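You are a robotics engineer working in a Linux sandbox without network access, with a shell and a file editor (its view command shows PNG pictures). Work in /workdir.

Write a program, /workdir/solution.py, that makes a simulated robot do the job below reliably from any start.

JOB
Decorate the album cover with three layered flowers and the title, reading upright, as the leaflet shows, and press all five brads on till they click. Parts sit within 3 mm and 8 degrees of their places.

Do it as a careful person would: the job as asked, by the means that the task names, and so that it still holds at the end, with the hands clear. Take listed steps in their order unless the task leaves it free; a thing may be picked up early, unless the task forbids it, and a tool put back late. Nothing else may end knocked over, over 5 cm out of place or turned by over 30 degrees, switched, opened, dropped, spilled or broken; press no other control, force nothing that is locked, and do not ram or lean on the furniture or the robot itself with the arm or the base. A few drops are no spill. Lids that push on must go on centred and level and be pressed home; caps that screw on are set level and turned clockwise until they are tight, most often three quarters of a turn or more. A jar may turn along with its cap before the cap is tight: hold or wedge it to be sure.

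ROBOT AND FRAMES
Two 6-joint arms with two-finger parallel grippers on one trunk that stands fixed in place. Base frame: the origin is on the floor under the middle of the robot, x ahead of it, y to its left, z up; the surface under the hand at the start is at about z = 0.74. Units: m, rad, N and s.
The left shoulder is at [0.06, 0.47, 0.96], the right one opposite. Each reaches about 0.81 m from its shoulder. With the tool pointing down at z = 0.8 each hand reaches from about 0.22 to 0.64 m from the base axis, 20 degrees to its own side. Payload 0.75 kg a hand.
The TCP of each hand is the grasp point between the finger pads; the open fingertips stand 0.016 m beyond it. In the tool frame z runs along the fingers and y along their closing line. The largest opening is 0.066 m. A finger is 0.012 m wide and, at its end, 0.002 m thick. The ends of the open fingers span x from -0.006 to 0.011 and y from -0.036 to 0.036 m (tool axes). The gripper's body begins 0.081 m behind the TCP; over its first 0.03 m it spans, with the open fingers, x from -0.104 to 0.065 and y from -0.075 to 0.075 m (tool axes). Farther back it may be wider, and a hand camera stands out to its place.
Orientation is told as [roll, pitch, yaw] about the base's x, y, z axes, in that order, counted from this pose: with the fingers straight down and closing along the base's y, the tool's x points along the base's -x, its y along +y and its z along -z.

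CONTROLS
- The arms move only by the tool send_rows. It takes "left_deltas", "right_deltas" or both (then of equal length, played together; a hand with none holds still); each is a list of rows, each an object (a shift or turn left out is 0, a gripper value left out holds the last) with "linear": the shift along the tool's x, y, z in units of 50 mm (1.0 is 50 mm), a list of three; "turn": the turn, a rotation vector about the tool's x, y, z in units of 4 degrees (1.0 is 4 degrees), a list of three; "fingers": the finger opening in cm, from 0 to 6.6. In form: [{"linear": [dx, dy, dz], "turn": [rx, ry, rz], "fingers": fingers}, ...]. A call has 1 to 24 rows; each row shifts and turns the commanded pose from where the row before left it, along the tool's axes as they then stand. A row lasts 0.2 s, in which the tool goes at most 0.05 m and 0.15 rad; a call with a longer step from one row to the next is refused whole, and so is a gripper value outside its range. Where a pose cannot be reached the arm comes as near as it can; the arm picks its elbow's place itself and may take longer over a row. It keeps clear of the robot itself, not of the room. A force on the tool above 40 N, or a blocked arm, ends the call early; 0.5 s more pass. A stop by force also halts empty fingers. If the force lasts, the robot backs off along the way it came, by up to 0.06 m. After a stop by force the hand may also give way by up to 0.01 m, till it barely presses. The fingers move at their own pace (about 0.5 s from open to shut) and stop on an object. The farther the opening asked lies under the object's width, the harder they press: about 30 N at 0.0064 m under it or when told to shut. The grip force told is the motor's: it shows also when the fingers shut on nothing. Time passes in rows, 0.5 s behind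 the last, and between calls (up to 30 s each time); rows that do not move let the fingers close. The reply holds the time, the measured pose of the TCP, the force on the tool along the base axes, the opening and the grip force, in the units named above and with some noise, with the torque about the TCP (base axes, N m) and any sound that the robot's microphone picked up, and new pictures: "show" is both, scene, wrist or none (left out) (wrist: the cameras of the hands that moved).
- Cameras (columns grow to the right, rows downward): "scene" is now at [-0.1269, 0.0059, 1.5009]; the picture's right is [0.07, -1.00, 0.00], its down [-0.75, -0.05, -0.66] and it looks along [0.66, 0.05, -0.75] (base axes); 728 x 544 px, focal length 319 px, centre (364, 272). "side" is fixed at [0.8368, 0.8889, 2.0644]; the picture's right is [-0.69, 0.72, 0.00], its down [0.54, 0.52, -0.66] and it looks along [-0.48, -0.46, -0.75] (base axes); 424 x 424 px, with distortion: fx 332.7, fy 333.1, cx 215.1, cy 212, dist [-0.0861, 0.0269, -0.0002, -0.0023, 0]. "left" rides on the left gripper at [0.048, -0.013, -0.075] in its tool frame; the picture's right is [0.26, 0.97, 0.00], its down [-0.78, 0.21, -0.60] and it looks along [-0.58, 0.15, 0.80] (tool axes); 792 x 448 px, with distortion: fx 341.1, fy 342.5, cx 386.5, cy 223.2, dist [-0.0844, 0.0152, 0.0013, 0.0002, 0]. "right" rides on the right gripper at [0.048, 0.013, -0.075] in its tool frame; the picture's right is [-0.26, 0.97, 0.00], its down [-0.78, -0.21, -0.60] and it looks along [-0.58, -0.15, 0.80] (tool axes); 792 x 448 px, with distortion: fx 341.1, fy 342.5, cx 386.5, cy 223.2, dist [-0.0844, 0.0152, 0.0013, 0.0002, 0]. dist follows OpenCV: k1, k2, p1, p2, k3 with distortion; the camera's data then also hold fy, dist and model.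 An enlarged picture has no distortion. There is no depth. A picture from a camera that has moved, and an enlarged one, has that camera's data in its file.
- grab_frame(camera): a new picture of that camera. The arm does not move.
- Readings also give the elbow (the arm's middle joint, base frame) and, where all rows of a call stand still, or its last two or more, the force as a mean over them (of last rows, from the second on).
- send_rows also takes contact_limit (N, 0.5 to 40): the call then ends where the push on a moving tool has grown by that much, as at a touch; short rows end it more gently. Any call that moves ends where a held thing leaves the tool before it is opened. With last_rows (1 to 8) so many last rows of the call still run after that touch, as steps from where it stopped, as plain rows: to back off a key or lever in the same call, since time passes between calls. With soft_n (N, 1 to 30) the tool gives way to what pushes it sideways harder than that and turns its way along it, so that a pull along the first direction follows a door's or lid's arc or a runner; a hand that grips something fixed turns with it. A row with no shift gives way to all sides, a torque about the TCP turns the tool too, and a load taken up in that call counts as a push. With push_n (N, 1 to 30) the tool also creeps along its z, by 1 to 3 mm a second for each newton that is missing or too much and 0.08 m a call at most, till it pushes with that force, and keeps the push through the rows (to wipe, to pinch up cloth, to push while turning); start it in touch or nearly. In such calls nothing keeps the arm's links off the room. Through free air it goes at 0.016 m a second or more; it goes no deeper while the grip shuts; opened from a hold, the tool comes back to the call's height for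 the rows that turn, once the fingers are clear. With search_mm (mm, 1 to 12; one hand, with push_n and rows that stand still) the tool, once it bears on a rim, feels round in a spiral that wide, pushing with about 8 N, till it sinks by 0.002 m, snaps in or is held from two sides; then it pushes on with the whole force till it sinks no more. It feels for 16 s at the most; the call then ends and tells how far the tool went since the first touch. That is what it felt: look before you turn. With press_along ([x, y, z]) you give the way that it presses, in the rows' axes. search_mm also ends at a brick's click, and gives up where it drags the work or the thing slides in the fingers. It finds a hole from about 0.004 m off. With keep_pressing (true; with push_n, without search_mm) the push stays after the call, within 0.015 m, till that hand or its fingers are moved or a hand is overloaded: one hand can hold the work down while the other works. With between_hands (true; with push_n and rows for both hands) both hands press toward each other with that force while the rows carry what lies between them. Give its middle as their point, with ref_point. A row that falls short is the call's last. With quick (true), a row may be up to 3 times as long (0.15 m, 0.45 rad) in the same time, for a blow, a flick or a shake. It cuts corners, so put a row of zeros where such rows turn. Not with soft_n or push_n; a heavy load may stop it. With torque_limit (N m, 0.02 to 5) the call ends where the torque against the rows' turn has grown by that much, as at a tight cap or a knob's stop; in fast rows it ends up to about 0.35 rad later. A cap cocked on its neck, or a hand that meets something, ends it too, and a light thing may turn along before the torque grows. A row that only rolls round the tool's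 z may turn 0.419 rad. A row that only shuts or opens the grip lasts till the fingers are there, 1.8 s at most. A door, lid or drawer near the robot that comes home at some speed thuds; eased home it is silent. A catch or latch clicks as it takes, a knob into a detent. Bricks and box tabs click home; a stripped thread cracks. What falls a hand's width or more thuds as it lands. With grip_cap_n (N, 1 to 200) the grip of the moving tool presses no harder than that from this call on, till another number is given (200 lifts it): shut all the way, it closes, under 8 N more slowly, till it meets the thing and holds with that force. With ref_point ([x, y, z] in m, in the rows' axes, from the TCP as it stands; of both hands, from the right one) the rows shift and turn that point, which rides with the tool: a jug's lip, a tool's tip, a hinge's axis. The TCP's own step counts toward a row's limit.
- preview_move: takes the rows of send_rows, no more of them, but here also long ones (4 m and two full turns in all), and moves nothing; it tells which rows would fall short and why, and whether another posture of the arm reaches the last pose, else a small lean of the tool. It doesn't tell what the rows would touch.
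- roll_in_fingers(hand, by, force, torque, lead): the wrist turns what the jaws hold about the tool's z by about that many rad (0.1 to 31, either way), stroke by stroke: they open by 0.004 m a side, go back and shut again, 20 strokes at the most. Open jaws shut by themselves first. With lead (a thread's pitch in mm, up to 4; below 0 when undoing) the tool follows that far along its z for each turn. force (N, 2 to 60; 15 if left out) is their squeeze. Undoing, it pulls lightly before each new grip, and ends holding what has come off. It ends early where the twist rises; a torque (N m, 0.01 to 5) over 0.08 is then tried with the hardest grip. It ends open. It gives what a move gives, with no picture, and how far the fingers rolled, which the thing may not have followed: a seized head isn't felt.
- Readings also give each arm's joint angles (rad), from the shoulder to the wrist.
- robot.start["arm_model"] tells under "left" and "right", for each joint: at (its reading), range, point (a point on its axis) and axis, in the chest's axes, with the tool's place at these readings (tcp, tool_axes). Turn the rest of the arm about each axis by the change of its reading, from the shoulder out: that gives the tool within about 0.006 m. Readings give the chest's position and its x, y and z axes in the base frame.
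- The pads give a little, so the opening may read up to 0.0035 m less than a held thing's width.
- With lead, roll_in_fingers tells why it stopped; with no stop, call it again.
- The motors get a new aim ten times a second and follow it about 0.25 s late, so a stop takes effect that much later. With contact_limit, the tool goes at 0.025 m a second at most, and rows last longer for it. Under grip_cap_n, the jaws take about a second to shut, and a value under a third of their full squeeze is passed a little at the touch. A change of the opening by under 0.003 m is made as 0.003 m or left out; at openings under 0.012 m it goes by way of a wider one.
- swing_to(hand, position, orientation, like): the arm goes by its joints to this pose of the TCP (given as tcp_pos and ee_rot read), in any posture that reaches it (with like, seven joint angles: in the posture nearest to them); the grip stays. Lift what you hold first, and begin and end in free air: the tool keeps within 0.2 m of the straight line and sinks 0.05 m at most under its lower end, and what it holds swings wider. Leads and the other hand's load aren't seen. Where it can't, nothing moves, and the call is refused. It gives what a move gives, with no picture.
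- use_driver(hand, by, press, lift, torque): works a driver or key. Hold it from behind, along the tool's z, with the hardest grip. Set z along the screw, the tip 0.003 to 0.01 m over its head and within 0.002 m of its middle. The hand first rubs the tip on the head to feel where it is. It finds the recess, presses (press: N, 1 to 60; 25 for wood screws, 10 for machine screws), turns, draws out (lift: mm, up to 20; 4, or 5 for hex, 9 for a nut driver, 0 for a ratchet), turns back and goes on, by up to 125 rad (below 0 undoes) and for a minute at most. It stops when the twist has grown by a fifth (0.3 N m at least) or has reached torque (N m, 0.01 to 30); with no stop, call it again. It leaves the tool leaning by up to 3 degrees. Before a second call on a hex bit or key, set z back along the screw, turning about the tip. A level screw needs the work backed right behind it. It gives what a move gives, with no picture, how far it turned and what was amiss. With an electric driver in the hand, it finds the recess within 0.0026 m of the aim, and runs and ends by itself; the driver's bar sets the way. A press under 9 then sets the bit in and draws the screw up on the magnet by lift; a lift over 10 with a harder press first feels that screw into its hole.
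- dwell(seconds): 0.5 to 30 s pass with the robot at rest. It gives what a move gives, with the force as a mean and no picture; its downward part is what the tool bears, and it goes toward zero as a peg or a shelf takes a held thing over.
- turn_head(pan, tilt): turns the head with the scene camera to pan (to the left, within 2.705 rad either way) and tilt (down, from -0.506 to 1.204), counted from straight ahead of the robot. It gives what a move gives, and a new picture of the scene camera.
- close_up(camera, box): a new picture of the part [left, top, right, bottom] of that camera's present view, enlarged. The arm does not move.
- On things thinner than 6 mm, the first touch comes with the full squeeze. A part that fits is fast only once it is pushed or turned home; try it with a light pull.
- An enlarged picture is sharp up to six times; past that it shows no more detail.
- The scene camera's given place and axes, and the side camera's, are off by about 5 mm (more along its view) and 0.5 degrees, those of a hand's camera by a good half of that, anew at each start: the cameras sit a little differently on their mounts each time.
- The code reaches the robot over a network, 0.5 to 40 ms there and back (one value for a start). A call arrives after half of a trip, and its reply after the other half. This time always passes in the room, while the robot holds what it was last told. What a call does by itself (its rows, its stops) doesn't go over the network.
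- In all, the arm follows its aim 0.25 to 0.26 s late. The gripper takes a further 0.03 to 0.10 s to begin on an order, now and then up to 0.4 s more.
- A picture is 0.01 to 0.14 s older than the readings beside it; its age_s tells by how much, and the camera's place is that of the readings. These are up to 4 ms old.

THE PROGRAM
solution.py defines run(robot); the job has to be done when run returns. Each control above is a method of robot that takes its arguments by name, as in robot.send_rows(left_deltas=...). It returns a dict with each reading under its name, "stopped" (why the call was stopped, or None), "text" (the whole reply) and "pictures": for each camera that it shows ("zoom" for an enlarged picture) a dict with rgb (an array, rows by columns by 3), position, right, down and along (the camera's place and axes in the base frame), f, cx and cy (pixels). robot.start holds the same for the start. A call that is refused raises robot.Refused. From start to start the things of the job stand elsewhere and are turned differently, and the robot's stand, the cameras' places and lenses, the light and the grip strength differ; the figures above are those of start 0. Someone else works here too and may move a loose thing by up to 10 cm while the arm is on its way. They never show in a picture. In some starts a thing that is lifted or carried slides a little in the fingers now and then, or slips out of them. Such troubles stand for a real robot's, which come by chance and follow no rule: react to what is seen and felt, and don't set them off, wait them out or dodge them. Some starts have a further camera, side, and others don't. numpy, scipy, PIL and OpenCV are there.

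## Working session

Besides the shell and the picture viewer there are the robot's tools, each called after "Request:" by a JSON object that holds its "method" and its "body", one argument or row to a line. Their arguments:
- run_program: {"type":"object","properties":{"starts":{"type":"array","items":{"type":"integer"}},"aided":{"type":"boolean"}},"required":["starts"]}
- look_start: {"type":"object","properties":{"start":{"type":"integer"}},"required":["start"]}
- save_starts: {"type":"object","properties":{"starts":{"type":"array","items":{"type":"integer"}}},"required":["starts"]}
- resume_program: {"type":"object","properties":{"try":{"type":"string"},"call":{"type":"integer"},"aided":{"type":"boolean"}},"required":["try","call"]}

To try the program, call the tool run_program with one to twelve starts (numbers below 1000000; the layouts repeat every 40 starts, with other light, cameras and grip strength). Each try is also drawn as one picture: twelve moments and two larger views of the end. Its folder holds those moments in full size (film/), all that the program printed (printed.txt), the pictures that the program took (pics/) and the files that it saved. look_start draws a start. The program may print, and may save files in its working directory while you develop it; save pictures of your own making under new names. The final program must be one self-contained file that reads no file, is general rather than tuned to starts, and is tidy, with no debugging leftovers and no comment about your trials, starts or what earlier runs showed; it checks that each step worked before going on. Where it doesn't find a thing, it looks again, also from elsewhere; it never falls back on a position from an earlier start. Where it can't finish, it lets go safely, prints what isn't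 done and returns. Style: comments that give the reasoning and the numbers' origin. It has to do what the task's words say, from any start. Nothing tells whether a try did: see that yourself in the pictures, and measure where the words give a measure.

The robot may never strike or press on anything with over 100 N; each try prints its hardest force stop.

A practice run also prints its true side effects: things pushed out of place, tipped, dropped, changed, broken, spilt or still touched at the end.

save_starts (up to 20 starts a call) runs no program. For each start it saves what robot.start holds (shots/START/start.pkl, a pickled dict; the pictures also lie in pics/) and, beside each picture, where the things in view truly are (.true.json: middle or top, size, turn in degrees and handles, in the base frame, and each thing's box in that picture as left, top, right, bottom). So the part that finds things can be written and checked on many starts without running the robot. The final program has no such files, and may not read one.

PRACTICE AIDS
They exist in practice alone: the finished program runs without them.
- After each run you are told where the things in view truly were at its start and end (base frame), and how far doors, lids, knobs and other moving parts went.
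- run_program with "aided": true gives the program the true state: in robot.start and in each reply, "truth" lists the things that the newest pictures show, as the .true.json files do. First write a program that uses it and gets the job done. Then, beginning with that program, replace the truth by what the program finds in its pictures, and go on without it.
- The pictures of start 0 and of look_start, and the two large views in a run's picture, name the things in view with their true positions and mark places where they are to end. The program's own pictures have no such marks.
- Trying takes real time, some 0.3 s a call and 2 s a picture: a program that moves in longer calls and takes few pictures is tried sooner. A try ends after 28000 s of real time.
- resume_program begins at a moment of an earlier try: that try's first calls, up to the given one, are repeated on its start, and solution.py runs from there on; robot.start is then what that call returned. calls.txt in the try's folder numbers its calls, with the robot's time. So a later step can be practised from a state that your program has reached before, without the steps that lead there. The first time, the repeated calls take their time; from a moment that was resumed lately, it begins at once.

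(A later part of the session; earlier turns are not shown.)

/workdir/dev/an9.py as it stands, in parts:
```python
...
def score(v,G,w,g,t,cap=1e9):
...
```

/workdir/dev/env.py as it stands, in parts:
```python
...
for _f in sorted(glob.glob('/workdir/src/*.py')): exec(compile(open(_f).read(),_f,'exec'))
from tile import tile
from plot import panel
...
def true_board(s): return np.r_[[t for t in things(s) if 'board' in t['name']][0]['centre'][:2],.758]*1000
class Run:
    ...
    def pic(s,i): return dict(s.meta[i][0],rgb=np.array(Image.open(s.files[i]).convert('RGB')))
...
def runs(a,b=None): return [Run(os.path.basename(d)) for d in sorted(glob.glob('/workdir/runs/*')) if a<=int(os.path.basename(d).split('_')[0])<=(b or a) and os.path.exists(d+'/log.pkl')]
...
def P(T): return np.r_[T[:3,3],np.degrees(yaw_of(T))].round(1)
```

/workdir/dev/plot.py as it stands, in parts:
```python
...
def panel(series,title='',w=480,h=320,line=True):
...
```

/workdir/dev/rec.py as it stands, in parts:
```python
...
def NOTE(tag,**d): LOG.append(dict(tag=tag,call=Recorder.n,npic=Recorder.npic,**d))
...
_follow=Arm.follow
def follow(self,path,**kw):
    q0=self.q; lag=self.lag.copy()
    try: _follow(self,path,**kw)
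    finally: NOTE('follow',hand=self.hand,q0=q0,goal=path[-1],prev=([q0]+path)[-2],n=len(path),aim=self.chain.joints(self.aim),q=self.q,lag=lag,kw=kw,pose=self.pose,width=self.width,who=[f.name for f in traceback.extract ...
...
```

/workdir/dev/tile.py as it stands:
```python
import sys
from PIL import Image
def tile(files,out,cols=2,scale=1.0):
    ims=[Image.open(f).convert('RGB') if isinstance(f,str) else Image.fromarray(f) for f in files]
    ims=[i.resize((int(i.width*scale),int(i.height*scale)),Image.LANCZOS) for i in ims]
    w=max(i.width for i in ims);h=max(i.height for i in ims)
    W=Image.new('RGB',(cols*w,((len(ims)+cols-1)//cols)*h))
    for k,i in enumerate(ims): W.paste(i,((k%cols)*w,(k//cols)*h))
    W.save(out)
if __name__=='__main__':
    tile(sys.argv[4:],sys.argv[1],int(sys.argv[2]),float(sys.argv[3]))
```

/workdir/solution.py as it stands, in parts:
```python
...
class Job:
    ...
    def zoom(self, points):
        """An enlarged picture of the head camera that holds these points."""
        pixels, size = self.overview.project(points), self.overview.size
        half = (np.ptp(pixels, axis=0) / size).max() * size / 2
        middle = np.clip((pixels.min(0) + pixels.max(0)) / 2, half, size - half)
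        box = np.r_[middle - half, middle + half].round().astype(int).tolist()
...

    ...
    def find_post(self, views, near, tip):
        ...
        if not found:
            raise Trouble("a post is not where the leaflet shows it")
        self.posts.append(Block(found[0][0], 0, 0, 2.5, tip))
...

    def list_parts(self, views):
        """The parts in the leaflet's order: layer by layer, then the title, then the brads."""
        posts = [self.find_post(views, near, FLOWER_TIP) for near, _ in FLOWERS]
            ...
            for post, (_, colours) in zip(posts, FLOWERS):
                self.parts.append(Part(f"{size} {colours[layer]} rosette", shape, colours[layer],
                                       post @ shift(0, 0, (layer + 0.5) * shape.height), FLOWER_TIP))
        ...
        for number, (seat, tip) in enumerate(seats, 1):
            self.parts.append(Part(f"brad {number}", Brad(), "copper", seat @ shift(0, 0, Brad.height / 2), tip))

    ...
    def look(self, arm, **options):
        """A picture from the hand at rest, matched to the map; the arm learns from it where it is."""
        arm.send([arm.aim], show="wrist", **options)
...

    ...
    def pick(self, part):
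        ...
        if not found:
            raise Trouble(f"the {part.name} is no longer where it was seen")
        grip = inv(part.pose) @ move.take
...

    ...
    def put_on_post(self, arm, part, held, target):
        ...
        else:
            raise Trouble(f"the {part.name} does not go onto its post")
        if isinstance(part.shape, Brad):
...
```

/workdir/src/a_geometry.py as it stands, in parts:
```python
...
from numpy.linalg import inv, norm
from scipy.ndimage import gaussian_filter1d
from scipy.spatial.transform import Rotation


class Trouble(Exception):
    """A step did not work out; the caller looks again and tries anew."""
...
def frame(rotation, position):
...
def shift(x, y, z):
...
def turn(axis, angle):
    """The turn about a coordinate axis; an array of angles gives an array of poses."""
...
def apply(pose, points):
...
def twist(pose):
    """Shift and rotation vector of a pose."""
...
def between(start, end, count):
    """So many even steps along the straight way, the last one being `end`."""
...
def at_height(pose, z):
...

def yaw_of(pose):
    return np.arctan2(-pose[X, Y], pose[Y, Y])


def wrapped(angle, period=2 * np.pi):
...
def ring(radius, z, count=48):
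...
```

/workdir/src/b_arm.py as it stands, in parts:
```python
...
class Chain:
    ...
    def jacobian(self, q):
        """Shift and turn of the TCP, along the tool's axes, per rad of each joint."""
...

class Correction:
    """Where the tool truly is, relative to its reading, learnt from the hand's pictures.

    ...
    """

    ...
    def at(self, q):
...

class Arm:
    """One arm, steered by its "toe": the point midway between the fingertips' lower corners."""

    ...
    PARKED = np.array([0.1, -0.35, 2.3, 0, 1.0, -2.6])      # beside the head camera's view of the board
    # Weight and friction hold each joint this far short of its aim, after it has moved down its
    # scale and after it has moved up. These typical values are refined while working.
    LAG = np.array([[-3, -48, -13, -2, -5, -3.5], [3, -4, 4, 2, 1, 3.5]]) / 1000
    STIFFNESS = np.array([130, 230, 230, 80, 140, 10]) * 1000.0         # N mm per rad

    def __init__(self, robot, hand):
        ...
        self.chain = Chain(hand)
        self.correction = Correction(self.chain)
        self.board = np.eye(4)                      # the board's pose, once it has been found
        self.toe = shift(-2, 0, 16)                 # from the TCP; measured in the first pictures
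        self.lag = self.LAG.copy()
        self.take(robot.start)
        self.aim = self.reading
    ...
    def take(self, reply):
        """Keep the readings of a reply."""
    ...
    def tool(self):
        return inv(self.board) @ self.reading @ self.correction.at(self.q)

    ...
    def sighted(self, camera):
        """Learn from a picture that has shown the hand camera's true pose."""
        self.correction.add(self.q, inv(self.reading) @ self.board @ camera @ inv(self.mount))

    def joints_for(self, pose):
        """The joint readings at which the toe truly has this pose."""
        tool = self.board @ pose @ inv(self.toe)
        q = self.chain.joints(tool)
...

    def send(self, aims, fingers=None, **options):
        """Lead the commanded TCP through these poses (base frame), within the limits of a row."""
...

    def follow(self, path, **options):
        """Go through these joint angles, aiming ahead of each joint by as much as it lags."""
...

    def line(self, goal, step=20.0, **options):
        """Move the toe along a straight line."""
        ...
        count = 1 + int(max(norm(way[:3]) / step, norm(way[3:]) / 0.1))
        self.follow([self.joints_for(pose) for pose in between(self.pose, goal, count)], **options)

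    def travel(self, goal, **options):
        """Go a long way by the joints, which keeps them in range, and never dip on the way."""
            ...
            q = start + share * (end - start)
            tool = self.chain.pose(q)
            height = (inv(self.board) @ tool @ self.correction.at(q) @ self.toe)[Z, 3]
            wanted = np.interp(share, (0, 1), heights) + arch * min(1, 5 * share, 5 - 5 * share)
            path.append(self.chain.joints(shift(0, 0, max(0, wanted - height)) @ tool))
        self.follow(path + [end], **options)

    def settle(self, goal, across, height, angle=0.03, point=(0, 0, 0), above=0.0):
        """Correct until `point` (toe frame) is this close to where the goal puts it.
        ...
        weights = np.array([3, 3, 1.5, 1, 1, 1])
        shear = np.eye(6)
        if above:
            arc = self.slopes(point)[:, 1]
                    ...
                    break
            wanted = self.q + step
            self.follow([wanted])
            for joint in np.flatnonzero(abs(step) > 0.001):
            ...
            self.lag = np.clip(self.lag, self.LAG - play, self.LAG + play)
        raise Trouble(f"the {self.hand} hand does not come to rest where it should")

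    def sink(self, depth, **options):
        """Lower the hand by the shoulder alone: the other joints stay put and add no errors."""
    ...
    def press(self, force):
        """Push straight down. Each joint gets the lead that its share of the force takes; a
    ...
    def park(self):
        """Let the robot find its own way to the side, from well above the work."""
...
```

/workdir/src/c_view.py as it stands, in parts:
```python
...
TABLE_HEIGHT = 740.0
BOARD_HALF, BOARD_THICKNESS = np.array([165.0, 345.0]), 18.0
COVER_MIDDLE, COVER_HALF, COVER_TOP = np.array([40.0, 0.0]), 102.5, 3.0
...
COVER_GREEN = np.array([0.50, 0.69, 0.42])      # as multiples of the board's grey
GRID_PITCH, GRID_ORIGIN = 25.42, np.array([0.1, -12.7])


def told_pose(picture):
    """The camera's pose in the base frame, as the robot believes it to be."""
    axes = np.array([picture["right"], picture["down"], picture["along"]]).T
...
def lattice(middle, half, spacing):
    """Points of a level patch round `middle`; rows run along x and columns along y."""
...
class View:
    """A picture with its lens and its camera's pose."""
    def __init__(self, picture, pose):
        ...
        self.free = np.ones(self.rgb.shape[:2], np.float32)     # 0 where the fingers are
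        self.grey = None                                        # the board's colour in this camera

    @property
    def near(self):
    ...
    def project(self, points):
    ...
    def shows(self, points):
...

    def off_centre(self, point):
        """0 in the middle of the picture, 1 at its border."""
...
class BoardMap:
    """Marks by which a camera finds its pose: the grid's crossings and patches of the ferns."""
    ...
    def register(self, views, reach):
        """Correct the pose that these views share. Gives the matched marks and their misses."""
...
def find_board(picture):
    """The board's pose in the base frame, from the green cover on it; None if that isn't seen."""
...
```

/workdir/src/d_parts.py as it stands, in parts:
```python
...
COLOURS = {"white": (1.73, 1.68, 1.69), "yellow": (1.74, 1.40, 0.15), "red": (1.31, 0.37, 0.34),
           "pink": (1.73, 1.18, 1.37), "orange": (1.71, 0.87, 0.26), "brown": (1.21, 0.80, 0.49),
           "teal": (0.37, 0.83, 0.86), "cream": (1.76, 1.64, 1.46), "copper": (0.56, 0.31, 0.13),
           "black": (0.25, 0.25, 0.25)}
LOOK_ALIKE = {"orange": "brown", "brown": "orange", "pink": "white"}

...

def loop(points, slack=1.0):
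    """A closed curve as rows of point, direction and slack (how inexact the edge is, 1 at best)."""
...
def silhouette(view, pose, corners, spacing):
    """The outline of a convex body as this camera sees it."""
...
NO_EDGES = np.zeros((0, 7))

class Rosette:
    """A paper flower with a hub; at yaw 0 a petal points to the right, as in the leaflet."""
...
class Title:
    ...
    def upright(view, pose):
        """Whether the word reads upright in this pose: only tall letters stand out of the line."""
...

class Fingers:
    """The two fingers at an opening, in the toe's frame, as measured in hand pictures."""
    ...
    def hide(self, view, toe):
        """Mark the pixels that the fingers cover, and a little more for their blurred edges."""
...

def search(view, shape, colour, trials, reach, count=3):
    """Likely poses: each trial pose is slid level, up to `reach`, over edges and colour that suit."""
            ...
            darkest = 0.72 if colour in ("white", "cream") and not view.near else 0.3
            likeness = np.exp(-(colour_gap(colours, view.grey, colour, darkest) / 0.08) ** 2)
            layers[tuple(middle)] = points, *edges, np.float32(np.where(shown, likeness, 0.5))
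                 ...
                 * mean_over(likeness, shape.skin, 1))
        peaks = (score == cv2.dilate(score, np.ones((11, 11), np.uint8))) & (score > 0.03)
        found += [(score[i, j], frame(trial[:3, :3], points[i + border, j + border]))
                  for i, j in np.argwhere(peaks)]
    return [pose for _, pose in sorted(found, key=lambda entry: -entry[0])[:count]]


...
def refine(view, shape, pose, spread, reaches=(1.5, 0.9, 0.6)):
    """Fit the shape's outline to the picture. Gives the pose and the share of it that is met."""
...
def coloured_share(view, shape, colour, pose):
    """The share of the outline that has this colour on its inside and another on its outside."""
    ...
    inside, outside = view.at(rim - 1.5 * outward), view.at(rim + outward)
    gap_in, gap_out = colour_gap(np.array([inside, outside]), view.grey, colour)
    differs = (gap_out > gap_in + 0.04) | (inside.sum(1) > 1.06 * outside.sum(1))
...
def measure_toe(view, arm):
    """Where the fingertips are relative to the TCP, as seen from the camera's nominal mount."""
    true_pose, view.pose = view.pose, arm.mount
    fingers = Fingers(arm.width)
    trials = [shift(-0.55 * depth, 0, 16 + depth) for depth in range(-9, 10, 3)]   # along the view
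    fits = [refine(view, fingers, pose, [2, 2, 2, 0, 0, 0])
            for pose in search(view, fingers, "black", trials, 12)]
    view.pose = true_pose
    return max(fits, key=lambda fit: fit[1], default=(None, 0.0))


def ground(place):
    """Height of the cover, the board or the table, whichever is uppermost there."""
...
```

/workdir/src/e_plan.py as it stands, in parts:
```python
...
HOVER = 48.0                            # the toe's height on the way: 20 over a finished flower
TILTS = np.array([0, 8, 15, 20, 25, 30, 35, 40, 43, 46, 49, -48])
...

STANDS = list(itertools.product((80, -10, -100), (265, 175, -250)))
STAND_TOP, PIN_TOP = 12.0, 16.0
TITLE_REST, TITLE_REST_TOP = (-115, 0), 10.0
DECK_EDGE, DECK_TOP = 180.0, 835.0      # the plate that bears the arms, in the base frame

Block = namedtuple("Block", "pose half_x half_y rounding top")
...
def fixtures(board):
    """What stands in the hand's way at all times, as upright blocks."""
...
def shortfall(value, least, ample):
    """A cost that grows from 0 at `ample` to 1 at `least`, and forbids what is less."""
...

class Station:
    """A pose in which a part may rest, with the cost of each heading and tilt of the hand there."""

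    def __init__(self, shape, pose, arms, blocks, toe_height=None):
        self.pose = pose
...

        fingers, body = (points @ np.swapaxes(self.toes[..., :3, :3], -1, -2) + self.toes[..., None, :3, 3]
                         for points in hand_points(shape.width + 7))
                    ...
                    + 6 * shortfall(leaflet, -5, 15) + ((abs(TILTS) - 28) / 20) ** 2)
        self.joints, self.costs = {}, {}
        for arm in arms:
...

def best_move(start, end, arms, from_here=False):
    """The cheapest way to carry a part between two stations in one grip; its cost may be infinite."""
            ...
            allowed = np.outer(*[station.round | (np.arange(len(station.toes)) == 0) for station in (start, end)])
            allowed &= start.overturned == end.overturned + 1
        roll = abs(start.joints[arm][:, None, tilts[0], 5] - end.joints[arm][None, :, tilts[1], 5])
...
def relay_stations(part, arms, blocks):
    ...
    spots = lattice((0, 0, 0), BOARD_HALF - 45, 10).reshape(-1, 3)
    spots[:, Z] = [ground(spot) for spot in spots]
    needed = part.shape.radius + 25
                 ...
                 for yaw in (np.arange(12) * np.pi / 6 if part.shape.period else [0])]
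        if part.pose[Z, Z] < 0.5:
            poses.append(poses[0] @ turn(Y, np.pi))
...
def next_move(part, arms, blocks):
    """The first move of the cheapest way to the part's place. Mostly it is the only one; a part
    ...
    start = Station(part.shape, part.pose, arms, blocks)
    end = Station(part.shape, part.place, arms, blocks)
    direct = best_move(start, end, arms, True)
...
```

View /workdir/view/a.png

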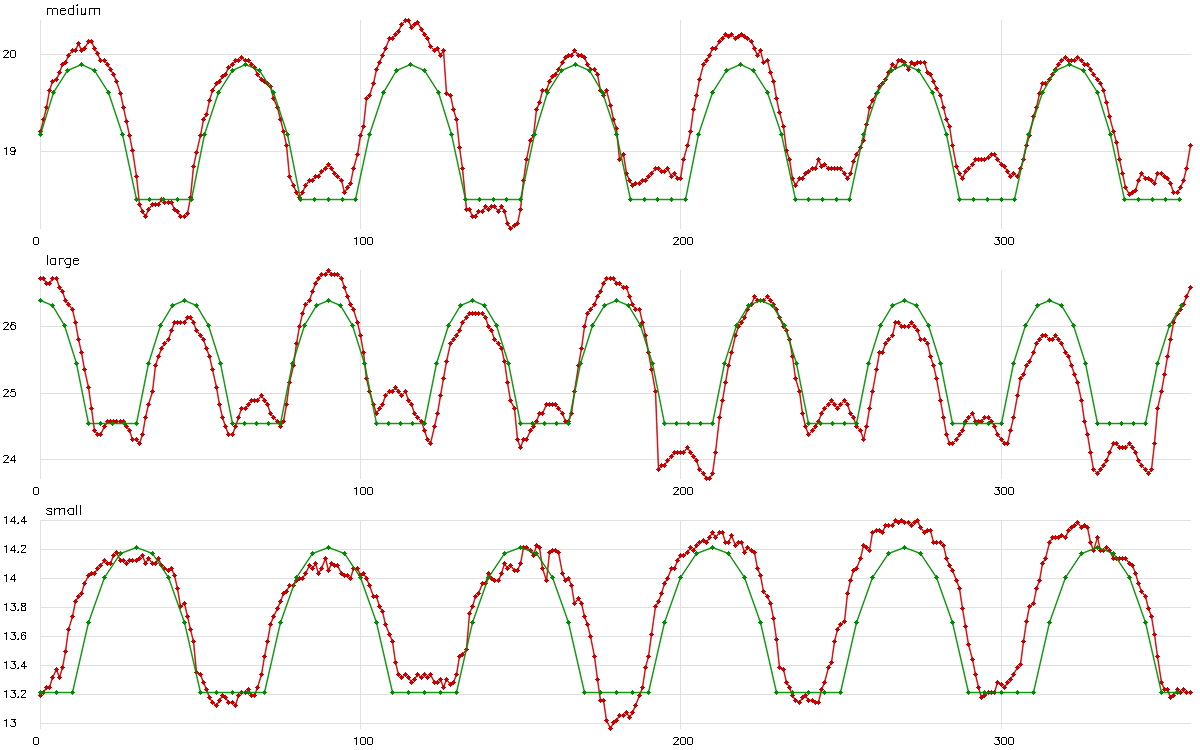

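```bash
cd /workdir && python - <<'E'
s=open('src/b_arm.py').read()
a=s.index("class Correction:"); b=s.index("class Arm:")
s=s[:a]+'''class Calibration:
    """Where the tool truly is at given joint readings, learnt from the hand's pictures.

    A Gaussian process: each joint has an offset that drifts with the posture, and the board and
    the camera's mount are a little off. It is exact at the latest sighting.
    """

    JOINT, DRIFT = 0.03, 0.008                          # rad; the tool is off by 2 to 6 degrees
    BOARD = np.diag([8.0, 8.0, 3.0]) ** 2               # the head camera's error at the board
    MOUNT = np.diag([3.0] * 3 + [0.008] * 3) ** 2
    NOISE = np.diag([0.5] * 3 + [0.004] * 3) ** 2

    def __init__(self, chain):
        self.chain = chain
        self.sightings = []
        self.postures = self.pulls = np.zeros((0, 6))
        self.base = self.flange = np.eye(4)

    def kinship(self, q):
        """Covariance between a joint's offset in these postures and in each sighted one."""
        apart = ((q[..., None, :5] - self.postures[:, :5]) ** 2).sum(-1)
        return self.JOINT ** 2 + self.DRIFT ** 2 * np.exp(-apart)

    def add(self, q, tool):
        """At these readings the TCP was seen in this pose."""
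        reading = self.chain.pose(q)
        self.sightings = self.sightings[-49:] + [
            (q, self.chain.jacobian(q), np.eye(6, 3) @ reading[:3, :3].T, twist(inv(reading) @ tool))]
        self.postures, jacobians, axes, errors = (np.vstack(column) for column in zip(*self.sightings))
        count = len(self.sightings)
        table = (np.kron(self.kinship(self.postures), np.ones((6, 6))) * (jacobians @ jacobians.T)
                 + axes @ self.BOARD @ axes.T + np.tile(self.MOUNT, (count, count))
                 + np.kron(np.eye(count), self.NOISE))
        weights = np.linalg.solve(table, errors.ravel())
        self.pulls = (jacobians * weights[:, None]).reshape(count, 6, 6).sum(1)
        self.base = shift(*self.BOARD @ axes.T @ weights)
        self.flange = self.flange @ inv(self.pose(q)) @ tool

    def pose(self, q):
        return self.base @ self.chain.pose(q + self.kinship(q) @ self.pulls) @ self.flange

    def joints(self, tool):
        true = self.chain.joints(inv(self.base) @ tool @ inv(self.flange))
        q = true
        for _ in range(3):
            q = true - self.kinship(q) @ self.pulls
        q[..., 5] = wrapped(q[..., 5])
        return q


'''+s[b:]
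s=s.replace("self.correction = Correction(self.chain)","self.calibration = Calibration(self.chain)")
s=s.replace("return inv(self.board) @ self.reading @ self.correction.at(self.q)","return inv(self.board) @ self.calibration.pose(self.q)")
s=s.replace("self.correction.add(self.q, inv(self.reading) @ self.board @ camera @ inv(self.mount))","self.calibration.add(self.q, self.board @ camera @ inv(self.mount))")
a=s.index("        tool = self.board @ pose @ inv(self.toe)"); b=s.index("    def send(")
s=s[:a]+"        return self.calibration.joints(self.board @ pose @ inv(self.toe))\n\n"+s[b:]
s=s.replace('''            tool = self.chain.pose(q)
            height = (inv(self.board) @ tool @ self.correction.at(q) @ self.toe)[Z, 3]
            wanted = np.interp(share, (0, 1), heights) + arch * min(1, 5 * share, 5 - 5 * share)
            path.append(self.chain.joints(shift(0, 0, max(0, wanted - height)) @ tool))
''','''            height = (inv(self.board) @ self.calibration.pose(q) @ self.toe)[Z, 3]
            wanted = np.interp(share, (0, 1), heights) + arch * min(1, 5 * share, 5 - 5 * share)
            path.append(self.chain.joints(shift(0, 0, max(0, wanted - height)) @ self.chain.pose(q)))
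''')
open('src/b_arm.py','w').write(s)
s=open('src/f_job.py').read().replace("correction","calibration"); open('src/f_job.py','w').write(s)
E
cat > dev/t9.py <<'E'
from env import *
np.set_printoptions(precision=1)
for r in runs(10,12):
    fr=type('F',(),{'start':r['start'][0]['reply']}); B=(r['map']+r['survey'])[0]['B']; m=(r['map']+r['survey'])[0]
    told=told_pose(r.pic(m['pics'][0])); B2=told@inv(m['pose']); ray=B2[:3,3]-told[:3,3]; p=told[:3,3]+ray*(758-told[2,3])/ray[2]
    print(r.start,'B err',B[:3,3]-true_board(r.start),'B2',B2[:3,3]-true_board(r.start),np.degrees(yaw_of(B2)).round(2),'ray',p-true_board(r.start))
    B=shift(*B2[:2,3],758)@turn(Z,yaw_of(B2))
    for h in('left','right'):
        a=Arm(fr,h); a.board=B; E=[]
        for d in r.log:
            if 'pic' not in d or h not in r.meta[d['pic']][1]['reply']['pictures']: continue
            cam=d.get('cam',d['pose']); a.take(r.meta[d['pic']][1]['reply']); b=a.pose; a.sighted(cam); E.append(norm((a.pose-b)[:3,3]))
            assert abs(a.joints_for(a.pose)-a.q).max()<1e-4
        if E: c=a.calibration; print('  ',h,np.array(E[:14]),'left',B[:3,3]-c.base[:3,3]-true_board(r.start),'dq',(c.kinship(a.q)@c.pulls*1e3).round(),'fl',twist(c.flange)*[1,1,1,1e3,1e3,1e3])
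E
python dev/t9.py
```

```text
4 B err [-10.   9.   0.] B2 [-4.7  9.3 -5.3] 0.16 ray [-9.2  8.6  0. ]
   left [18.3  0.5  0.5  3.   0.5  0.3  0.3] left [-6.9  1.1 -0.8] dq [-13.  -5.   3.  24.  37.  -7.] fl [ 1.1 -0.  -0.1  0.7  0.7  0.1]
   right [20.7  1.1  0.7  1.1  1.3  0.6  1.   0.5  0.9] left [-0.4 -1.5  2.1] dq [  36.    7.   -4. -105.   -9.   37.] fl [ -1.   -1.    3.2 -11.7   6.3   2.7]
15 B err [-4.  2.  0.] B2 [-1.3  2.3 -3.5] -0.11 ray [-3.8  2.7  0. ]
   left [3.5 0.3 0.8 0.4 1.1 0.3 0.2 0.2 0.3] left [-2.6 -2.4  0.1] dq [ -7.  -1.  -2.  42.   1. -19.] fl [ 1.1 -0.1  0.8 -4.3 -3.6  1.7]
   right [20.6  3.9  1.5  2.5  0.5  0.7  0.6  0.4  0.1  0.3] left [12.3  2.6 -1.8] dq [  5.  -4.  -1.   1. -60. -42.] fl [ 0.8  0.6 -1.3  1.6 -3.4 -2.3]
16 B err [-1. -3.  0.] B2 [ 2.  -3.5 -2.8] 0.07 ray [ 0.  -3.3  0. ]
   left [3.1 0.6 1.1 2.3 0.9 0.3 0.1 0.2 0.5] left [ 0.3 -1.9 -0.4] dq [ -4.  -7.   9.  27. -15. -53.] fl [-0.3 -1.  -0.5 -7.2 -2.9  3.6]
   right [7.5 0.6 1.4 0.9 0.8 0.8 0.4 0.6 0.7 0.4] left [-5.6 -2.1 -0.5] dq [ 22.  -2.  -2. -56.  34. -19.] fl [ 1.   2.2  0.7 -1.2 -2.7 -1.8]
23 B err [-10.  -1.   0.] B2 [-1.8 -1.9 -8.8] 0.09 ray [-8.7 -1.7  0. ]
   left [4.1 0.4 0.7 0.4 0.6 0.3 0.2 0.2 0.3] left [-2.1  1.4 -0.7] dq [  5.  -1.  -1. -21.  13.  17.] fl [ 0.6  1.3 -0.6  5.4 -1.4 -0.5]
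   right [7.6 1.1 0.8 0.9 0.6 0.4 0.5 0.3 0.4 0.5] left [-6.1  0.3  1. ] dq [ 11.   6.  -6. -30.  37. -24.] fl [-0.6 -0.5  1.4  0.2  1.  -1.7]
25 B err [-2.  7.  0.] B2 [ 2.1  7.1 -3.9] 0.12 ray [-0.8  7.1  0. ]
   left [5.4 0.5 0.7 1.1 0.4 0.8 0.2 0.1 0.5] left [ 6.  -0.3  0.1] dq [ -4.   4.   6.   0. -36. -35.] fl [-0.8 -0.6 -0.2 -0.9  0.   2.1]
   right [14.2  1.8  1.5  0.9  0.3  0.9  0.9  0.8  0.4  0.4] left [ 3.   2.9 -1.4] dq [  4.  -4.  -1.   8. -21.  67.] fl [ 1.8 -1.4 -0.5 -3.1 -2.1  5.1]
28 B err [-25.   4.   0.] B2 [ -9.3   3.5 -16.4] 0.03 ray [-22.2   2.8   0. ]
   left [13.7  0.4  1.   2.7  0.8  0.5  0.6  0.5  0.2] left [-3.4 -2.5 -0.5] dq [-26.  -6.   0.  81.  15.  56.] fl [ 0.8  0.5 -0.3 -1.4 -3.1 -4.5]
   right [18.   1.3  0.2  3.5  0.7  0.1  0.4  0.4  0.3  0.2] left [5.2 0.8 0.3] dq [ -2.   3. -10.  22. -35.  -9.] fl [-0.2 -0.1  0.7  5.1  0.9 -0.2]
31 B err [-16.  11.   0.] B2 [-8.4 10.7 -8.1] 0.71 ray [-14.8  10.6   0. ]
   left [23.   1.5  2.6  3.3  2.1  0.7  0.5  0.2  0.4] left [17.7  6.6 -0.6] dq [ -1.  -6.   4. -18. -65.  -3.] fl [-0.9 -0.7 -0.5 -3.4  1.3 -0.2]
   right [13.   1.6  1.   2.   1.5  0.2  1.4  0.6  0.4  0.3] left [-9.1  6.  -2.8] dq [ 14.  -6.   2.  11.  20. -29.] fl [ 0.8 -0.8 -2.8  0.5 -7.9 -2.1]
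1 B err [-6.2  7.1  0. ] B2 [-1.1  6.4 -4.8] 0.72 ray [-5.   6.5  0. ]
12 B err [-4.  7.  0.] B2 [ 0.9  6.6 -4.2] 0.17 ray [-2.4  7.   0. ]
   left [19.4  0.5  6.3  0.2  0.5  0.5  0.7  0.5  0.4  0.5  0.4  0.5  1.7  0.2] left [-0.9 -1.9 -1.7] dq [-15.  -8.   6.  48.   4. -18.] fl [ 1.  -1.4 -3.1  3.5 -0.3  3.9]
   right [8.4 0.9 4.6 0.1] left [-2.4  5.5 -0.2] dq [  8.  -9.   8.   4. -18. -66.] fl [ 0.5  0.6  0.2  3.9  0.2 -5.8]
19 B err [-13.  14.   0.] B2 [-5.4 13.4 -8.3] 0.03 ray [-11.6  13.3   0. ]
   left [16.2  1.1  3.5  0.3  0.4  0.6  1.   0.4  1.5  0.2] left [-2.1  2.2  0.3] dq [ 13.   5.  -5. -49.  17.   7.] fl [ 0.   0.8  0.  -2.3 -0.5 -0.4]
9 B err [-0.  2.  0.] B2 [ 5.2  3.2 -5.9] -0.22 ray [0.8 2.9 0. ]
```

```bash
cd /workdir && cat > dev/t11.py <<'E'
from env import *
R=runs(*map(int,sys.argv[1:3])); ims=[]
for j in (1,2,4,0,3,5):
    S={1:[],-1:[]}
    for r in R:
        for d in r['follow']:
            if d['pose'][2,3]<9 or 'press' in d['who'] or abs(d['q']-d['goal']).max()>.04: continue
            mv=(d['q']-d['q0'])[j]; last=(d['goal']-d['prev'])[j]
            if abs(mv)>.003 and mv*last>0: S[int(np.sign(mv))].append((d['q'][2],(d['aim']-d['q'])[j]*1e3,d['n']>1))
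    ims.append(panel([(A[A[:,2]==k,0],A[A[:,2]==k,1]) for A in map(np.array,S.values()) for k in(0,1)],f'j{j} lag vs q2 (red up1, green upN, blue dn1, ochre dnN)',700,330,False))
tile(ims,'view/a.png',2)
E
python dev/t11.py 11 12
```

```text
(no output)
```

View /workdir/view/a.png

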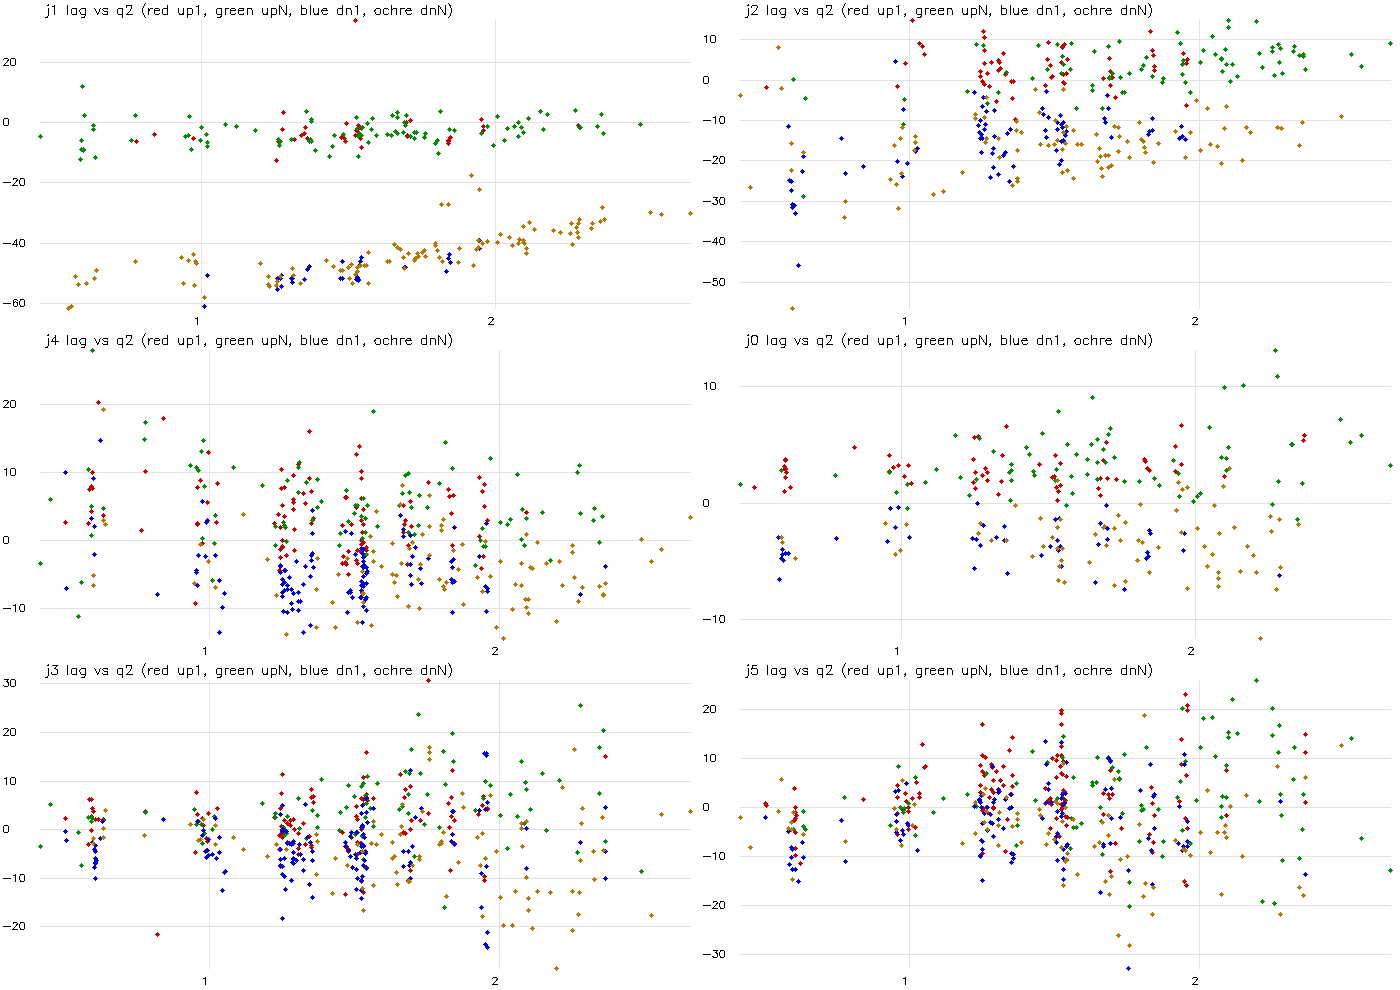

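```bash
cd /workdir && cat > dev/build.py <<'E'
import glob,sys,re
src=''.join(open(f).read() for f in sorted(glob.glob('/workdir/src/*.py')))
if __name__=='__main__':
    if len(sys.argv)==1: src=''.join(l for l in src.splitlines(True) if not re.match(r'\s*NOTE\(',l) and not l.rstrip().endswith('# dev'))
    out=src+''.join('\n\n'+open('/workdir/dev/'+f).read() for f in sys.argv[1:]); compile(out,'s','exec')
    open('/workdir/solution.py','w').write(out)
E
python - <<'E'
s=open('src/a_geometry.py').read()
s=s.replace("from scipy.ndimage import gaussian_filter1d\n","from scipy.ndimage import gaussian_filter1d\nfrom scipy.optimize import linear_sum_assignment\n")
s=s.replace('''def yaw_of(pose):''','''def apart(one, other):
    """The level distance between two poses."""
    return norm(one[:2, 3] - other[:2, 3])


def yaw_of(pose):''')
open('src/a_geometry.py','w').write(s)

s=open('src/b_arm.py').read()
s=s.replace('''    JOINT, DRIFT = 0.03, 0.008                          # rad; the tool is off by 2 to 6 degrees
''','''    JOINTS = np.array([0.015, 0.01, 0.01, 0.045, 0.04, 0.045])  # the tool is off by 2 to 6 degrees
''')
s=s.replace('''        """Covariance between a joint's offset in these postures and in each sighted one."""
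        apart = ((q[..., None, :5] - self.postures[:, :5]) ** 2).sum(-1)
        return self.JOINT ** 2 + self.DRIFT ** 2 * np.exp(-apart)
''','''        """How much a joint's offset in these postures has in common with that in each sighted one."""
        return 1 + 0.1 * np.exp(-((q[..., None, :5] - self.postures[:, :5]) ** 2).sum(-1))
''')
s=s.replace("(q, self.chain.jacobian(q), np.eye(6, 3)","(q, self.chain.jacobian(q) * self.JOINTS, np.eye(6, 3)")
s=s.replace("reshape(count, 6, 6).sum(1)","reshape(count, 6, 6).sum(1) * self.JOINTS")
a=s.index("    # Weight and friction hold"); b=s.index("    STIFFNESS")
s=s[:a]+'''    # The joints' ranges; the elbow's ends just short of straight, where it would flip over.
    LOWEST = np.array([-3.05, -1.81, 0.25, -3.05, -1.83, -3.05])
    HIGHEST = np.array([3.05, 1.22, 3.1, 3.05, 2.19, 3.05])
    # Weight and friction hold each joint this far (mrad) short of its aim after it has moved down
    # its scale, and after it has moved up, with the elbow nearly straight, half bent and folded.
    ELBOWS = (0.55, 1.3, 2.4)
    LAGS = np.array([[[-3, -57, -32, -3, 3, -4], [3, -6, -8, 2, 10, 4]],
                     [[-3, -52, -15, -3, -4, -4], [3, -5, 2, 2, 3, 4]],
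                     [[-3, -33, -11, -3, -6, -4], [3, -1, 6, 2, 1, 4]]])
'''+s[b:]
s=s.replace("        self.lag = self.LAG.copy()\n","        self.grey = None                            # the board's colour in this hand's camera\n")
a=s.index("    def follow("); b=s.index("    def line(")
s=s[:a]+'''    def follow(self, path, trim=0, **options):
        """Go through these joint angles, aiming ahead of each joint by as much as it lags."""
        aims, way = [], np.zeros(6)
        for before, q in zip([self.q] + path, path):
            way = np.clip(way + (q - before) / 0.001, -1, 1)
            down, up = np.apply_along_axis(lambda lags: np.interp(q[2], self.ELBOWS, lags), 0, self.LAGS)
            lead = (up + down + way * (up - down)) / 2000 + trim
            aims.append(self.chain.pose(np.clip(q + lead, self.LOWEST, self.HIGHEST)))
        self.send(aims, **options)

    def reaches(self, pose):
        q = self.joints_for(pose)
        return (self.LOWEST < q).all() and (q < self.HIGHEST).all()

'''+s[b:]
s=s.replace('''        self.follow([self.joints_for(pose) for pose in between(self.pose, goal, count)], **options)
''','''        path = self.joints_for(np.array(between(self.pose, goal, count)))
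        self.follow(list(self.q + wrapped(path - self.q)), **options)
''')
a=s.index("            wanted = self.q + step\n"); b=s.index("        raise Trouble(f\"the {self.hand} hand does not")
s=s[:a]+'''            aimed = self.q + step
            self.follow([aimed], trim)
            trim = np.clip(trim + 0.3 * (aimed - self.q), -0.012, 0.012)
'''+s[b:]
s=s.replace("        shear = np.eye(6)\n","        shear, trim = np.eye(6), np.zeros(6)\n")
open('src/b_arm.py','w').write(s)

s=open('src/c_view.py').read()
s=s.replace('''        self.grey = None                                        # the board's colour in this camera
''','''        self.grey = None                                        # the board's colour in this camera
        self.ceiling = np.percentile(self.rgb.max(-1), 99.7)    # where its colours wash out
''')
s=s.replace('''GRID_PITCH, GRID_ORIGIN = 25.42, np.array([0.1, -12.7])
''','''GRID_PITCH, GRID_ORIGIN = 25.42, np.array([0.1, -12.7])
# Built into the board: nine pinned stands for the rosettes and a pair of rests for the title.
STANDS, STAND_TOP, PIN_TOP = np.array(list(itertools.product((80, -10, -100), (265, 175, -250)))), 12.0, 16.0
TITLE_REST, TITLE_REST_TOP = np.array([-115, 0]), 10.0
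''')
s=s.replace('''    def off_centre(''','''    def slid(self, pose, z):
        """The pose moved along the line of sight to this height."""
        ray = pose[:3, 3] - self.pose[:3, 3]
        return shift(*ray * (z - pose[Z, 3]) / ray[Z]) @ pose

    def off_centre(''')
open('src/c_view.py','w').write(s)

s=open('src/d_parts.py').read()
a=s.index("LOOK_ALIKE ="); b=s.index("def loop(")
s=s[:a]+'''

def colour_gap(view, colours, name, darkest=0.3):
    """How far these colours are from the named one, in the shade or light that suits best."""
    shades = np.geomspace(0.15, 3.2, 30) if name == "copper" else np.geomspace(darkest, 1.25, 20)
    light = (shades[:, None] * view.grey * COLOURS[name]) ** 2
    # What one channel has too much of spills into the others.
    light += 0.15 * np.maximum(light.max(1, keepdims=True) - view.ceiling ** 2, 0)
    tones = np.sqrt(np.minimum(np.sqrt(light), view.ceiling) + 20, dtype=np.float32)
    seen = np.sqrt(colours + 20)
    squares = ((seen ** 2).sum(-1, keepdims=True) - 2 * seen @ tones.T) / (tones ** 2).sum(1) + 1
    return np.sqrt(np.maximum(squares.min(-1), 0))


'''+s[b:]
a=s.index("class Rosette:"); b=s.index("class Fingers:")
s=s[:a]+'''# Each shape tells the pictures its `outline`, its `inner` edges and where its colour shows (`skin`),
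# and tells the hand its `width` between the fingers, the headings at which they bear squarely
# (`grips`), how far under its middle they may reach (`grip_depth`) and how hard they `squeeze`.

class Rosette:
    """A paper flower with a hub; at yaw 0 a petal points to the right, as in the leaflet."""

    height, squeeze = 5.0, 10           # paper: a light grip
    grips = np.arange(18, 360, 36)
    attitudes = [np.eye(4)]
    inner = np.r_[loop(ring(6.18, 2.5, 20)), loop(ring(2.53, 2.5, 20))]     # hub and hole

    def __init__(self, radius, petals, waves, grip_depth):
        """`waves` is the rim's distance from the middle, as a cosine series over one petal."""
        self.radius, self.period, self.grip_depth = radius, 2 * np.pi / petals, grip_depth
        self.width = 1.9 * radius
        self.footprint = (0, 0, radius)
        self.skin = np.r_[ring(0.6 * radius, 1, 12), ring(0.8 * radius, 1, 12)]
        rim = ring(1, 0, 12 * petals)
        phase = petals * np.arctan2(rim[:, X], -rim[:, Y])
        rim *= sum(wave * np.cos(k * phase) for k, wave in enumerate(waves))[:, None]
        self.petals = loop(rim, 2.0)    # no two petals are quite alike

    def outline(self, view, pose):
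        return self.petals


class Title:
    """The title plate; at yaw 0 it reads upright."""

    height, width, radius, period = 4.0, 32.0, 50.0, np.pi
    grip_depth, squeeze = 2.5, 12
    grips = np.array([90, 270])
    attitudes = turn(Z, np.radians(np.arange(-90, 90, 5)))
    footprint = (16, 47, 0)
    corners = np.array(list(itertools.product((-15.9, 15.9), (-46.9, 46.9), (-2, 2))))
    skin = np.array(list(itertools.product((-12, 12), range(-42, 43, 12), [2])))
    inner = np.vstack([loop(ring(2.75, 2, 20) + (0, y, 0)) for y in (-37, 37)])

    def outline(self, view, pose):
        return silhouette(view, pose, self.corners, 3)

    @staticmethod
    def uprightness(view, pose):
        """Above 0 if the word reads upright in this pose: only tall letters stand out of its line."""
        points = lattice((0, 0, 2), (11, 24), 0.3)
        light = view.colours(apply(pose, points))[..., 1]
        ink = light < 0.75 * cv2.dilate(light, np.ones((9, 9), np.uint8))
        heights = points[ink & view.shows(apply(pose, points))][:, X]
        if len(heights) < 300:
            return 0.0
        return (((heights - heights.mean()) / heights.std()) ** 3).mean()


class Brad:
    """A copper cap, chamfered on top, with the hole for the post in its flat underside."""

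    height, width, radius, period = 10.0, 14.0, 7.0, 0
    grip_depth, squeeze = 2.8, 60       # it is pressed home in this grip
    grips = np.arange(0, 360, 10)
    attitudes = [np.eye(4), turn(Y, np.pi), *turn(Z, np.arange(12) * np.pi / 6) @ turn(Y, -np.pi / 2)]
    footprint = (0, 0, 7)
    corners = np.r_[ring(7, -5), ring(7, 2), ring(5, 5)]
    skin = np.r_[ring(4, 4, 8), ring(5.5, 1, 12)]
    inner = NO_EDGES

    def outline(self, view, pose):
        return silhouette(view, pose, self.corners, 1)


class Disc:
    """A flat circle: the foot of a post, or the hole in a brad."""

    height, period, inner, attitudes = 0.0, 0, NO_EDGES, [np.eye(4)]

    def __init__(self, radius):
        self.radius = radius
        self.skin = ring(0.75 * radius, 0, 12)

    def outline(self, view, pose):
        return loop(ring(self.radius, 0, 40))


'''+s[b:]
s=s.replace("colour_gap(colours, view.grey, colour, darkest)","colour_gap(view, colours, colour, darkest)")
s=s.replace("colour_gap(np.array([inside, outside]), view.grey, colour)","colour_gap(view, np.array([inside, outside]), colour)")
s=s.replace('''    return [pose for _, pose in sorted(found, key=lambda entry: -entry[0])[:count]]
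''','''    return [pose for pose, _ in distinct(found)[:count]]
''')
s=s.replace('''        found += [(score[i, j], frame(trial[:3, :3], points[i + border, j + border]))
''','''        found += [(frame(trial[:3, :3], points[i + border, j + border]), score[i, j])
''')
s=s.replace("(score > 0.03)","(score > max(0.03, score.max() / 4))")
s=s.replace('''def search(view''','''def distinct(finds):
    """Of finds (pose, merit, ...) that lie together only the best, and the best of all first."""
    kept = []
    for find in sorted(finds, key=lambda find: -find[1])[:300]:
        if all(apart(find[0], other[0]) > 8 for other in kept):
            kept.append(find)
    return kept


def search(view''')
a=s.index("def ground(")
s=s[:a]+'''def ground(pose):
    """Height of the cover, the board or the table, whichever is uppermost there."""
    if abs(pose[:2, 3] - COVER_MIDDLE).max() < COVER_HALF:
        return COVER_TOP
    return 0.0 if (abs(pose[:2, 3]) < BOARD_HALF + 1).all() else -BOARD_THICKNESS


def overturned(pose):
    """0 for a part that is upright, 1 on its side and 2 on its head."""
    return int(round(1 - pose[Z, Z]))


def half_height(shape, pose):
    return shape.radius if overturned(pose) == 1 else shape.height / 2


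class Part:
    """One thing to put on the cover: what it looks like, where it is and where it belongs."""

    def __init__(self, name, shape, colour, place, tip):
        self.name, self.shape, self.colour = name, shape, colour
        self.place = place              # poses are those of a part's middle
        self.tip = tip                  # the height of its post
        self.pose = None
        self.done = False

    def fit(self, view, pose, rise=0):
        """The part's exact pose near this one, and how well it is met: 0 for the wrong colour.

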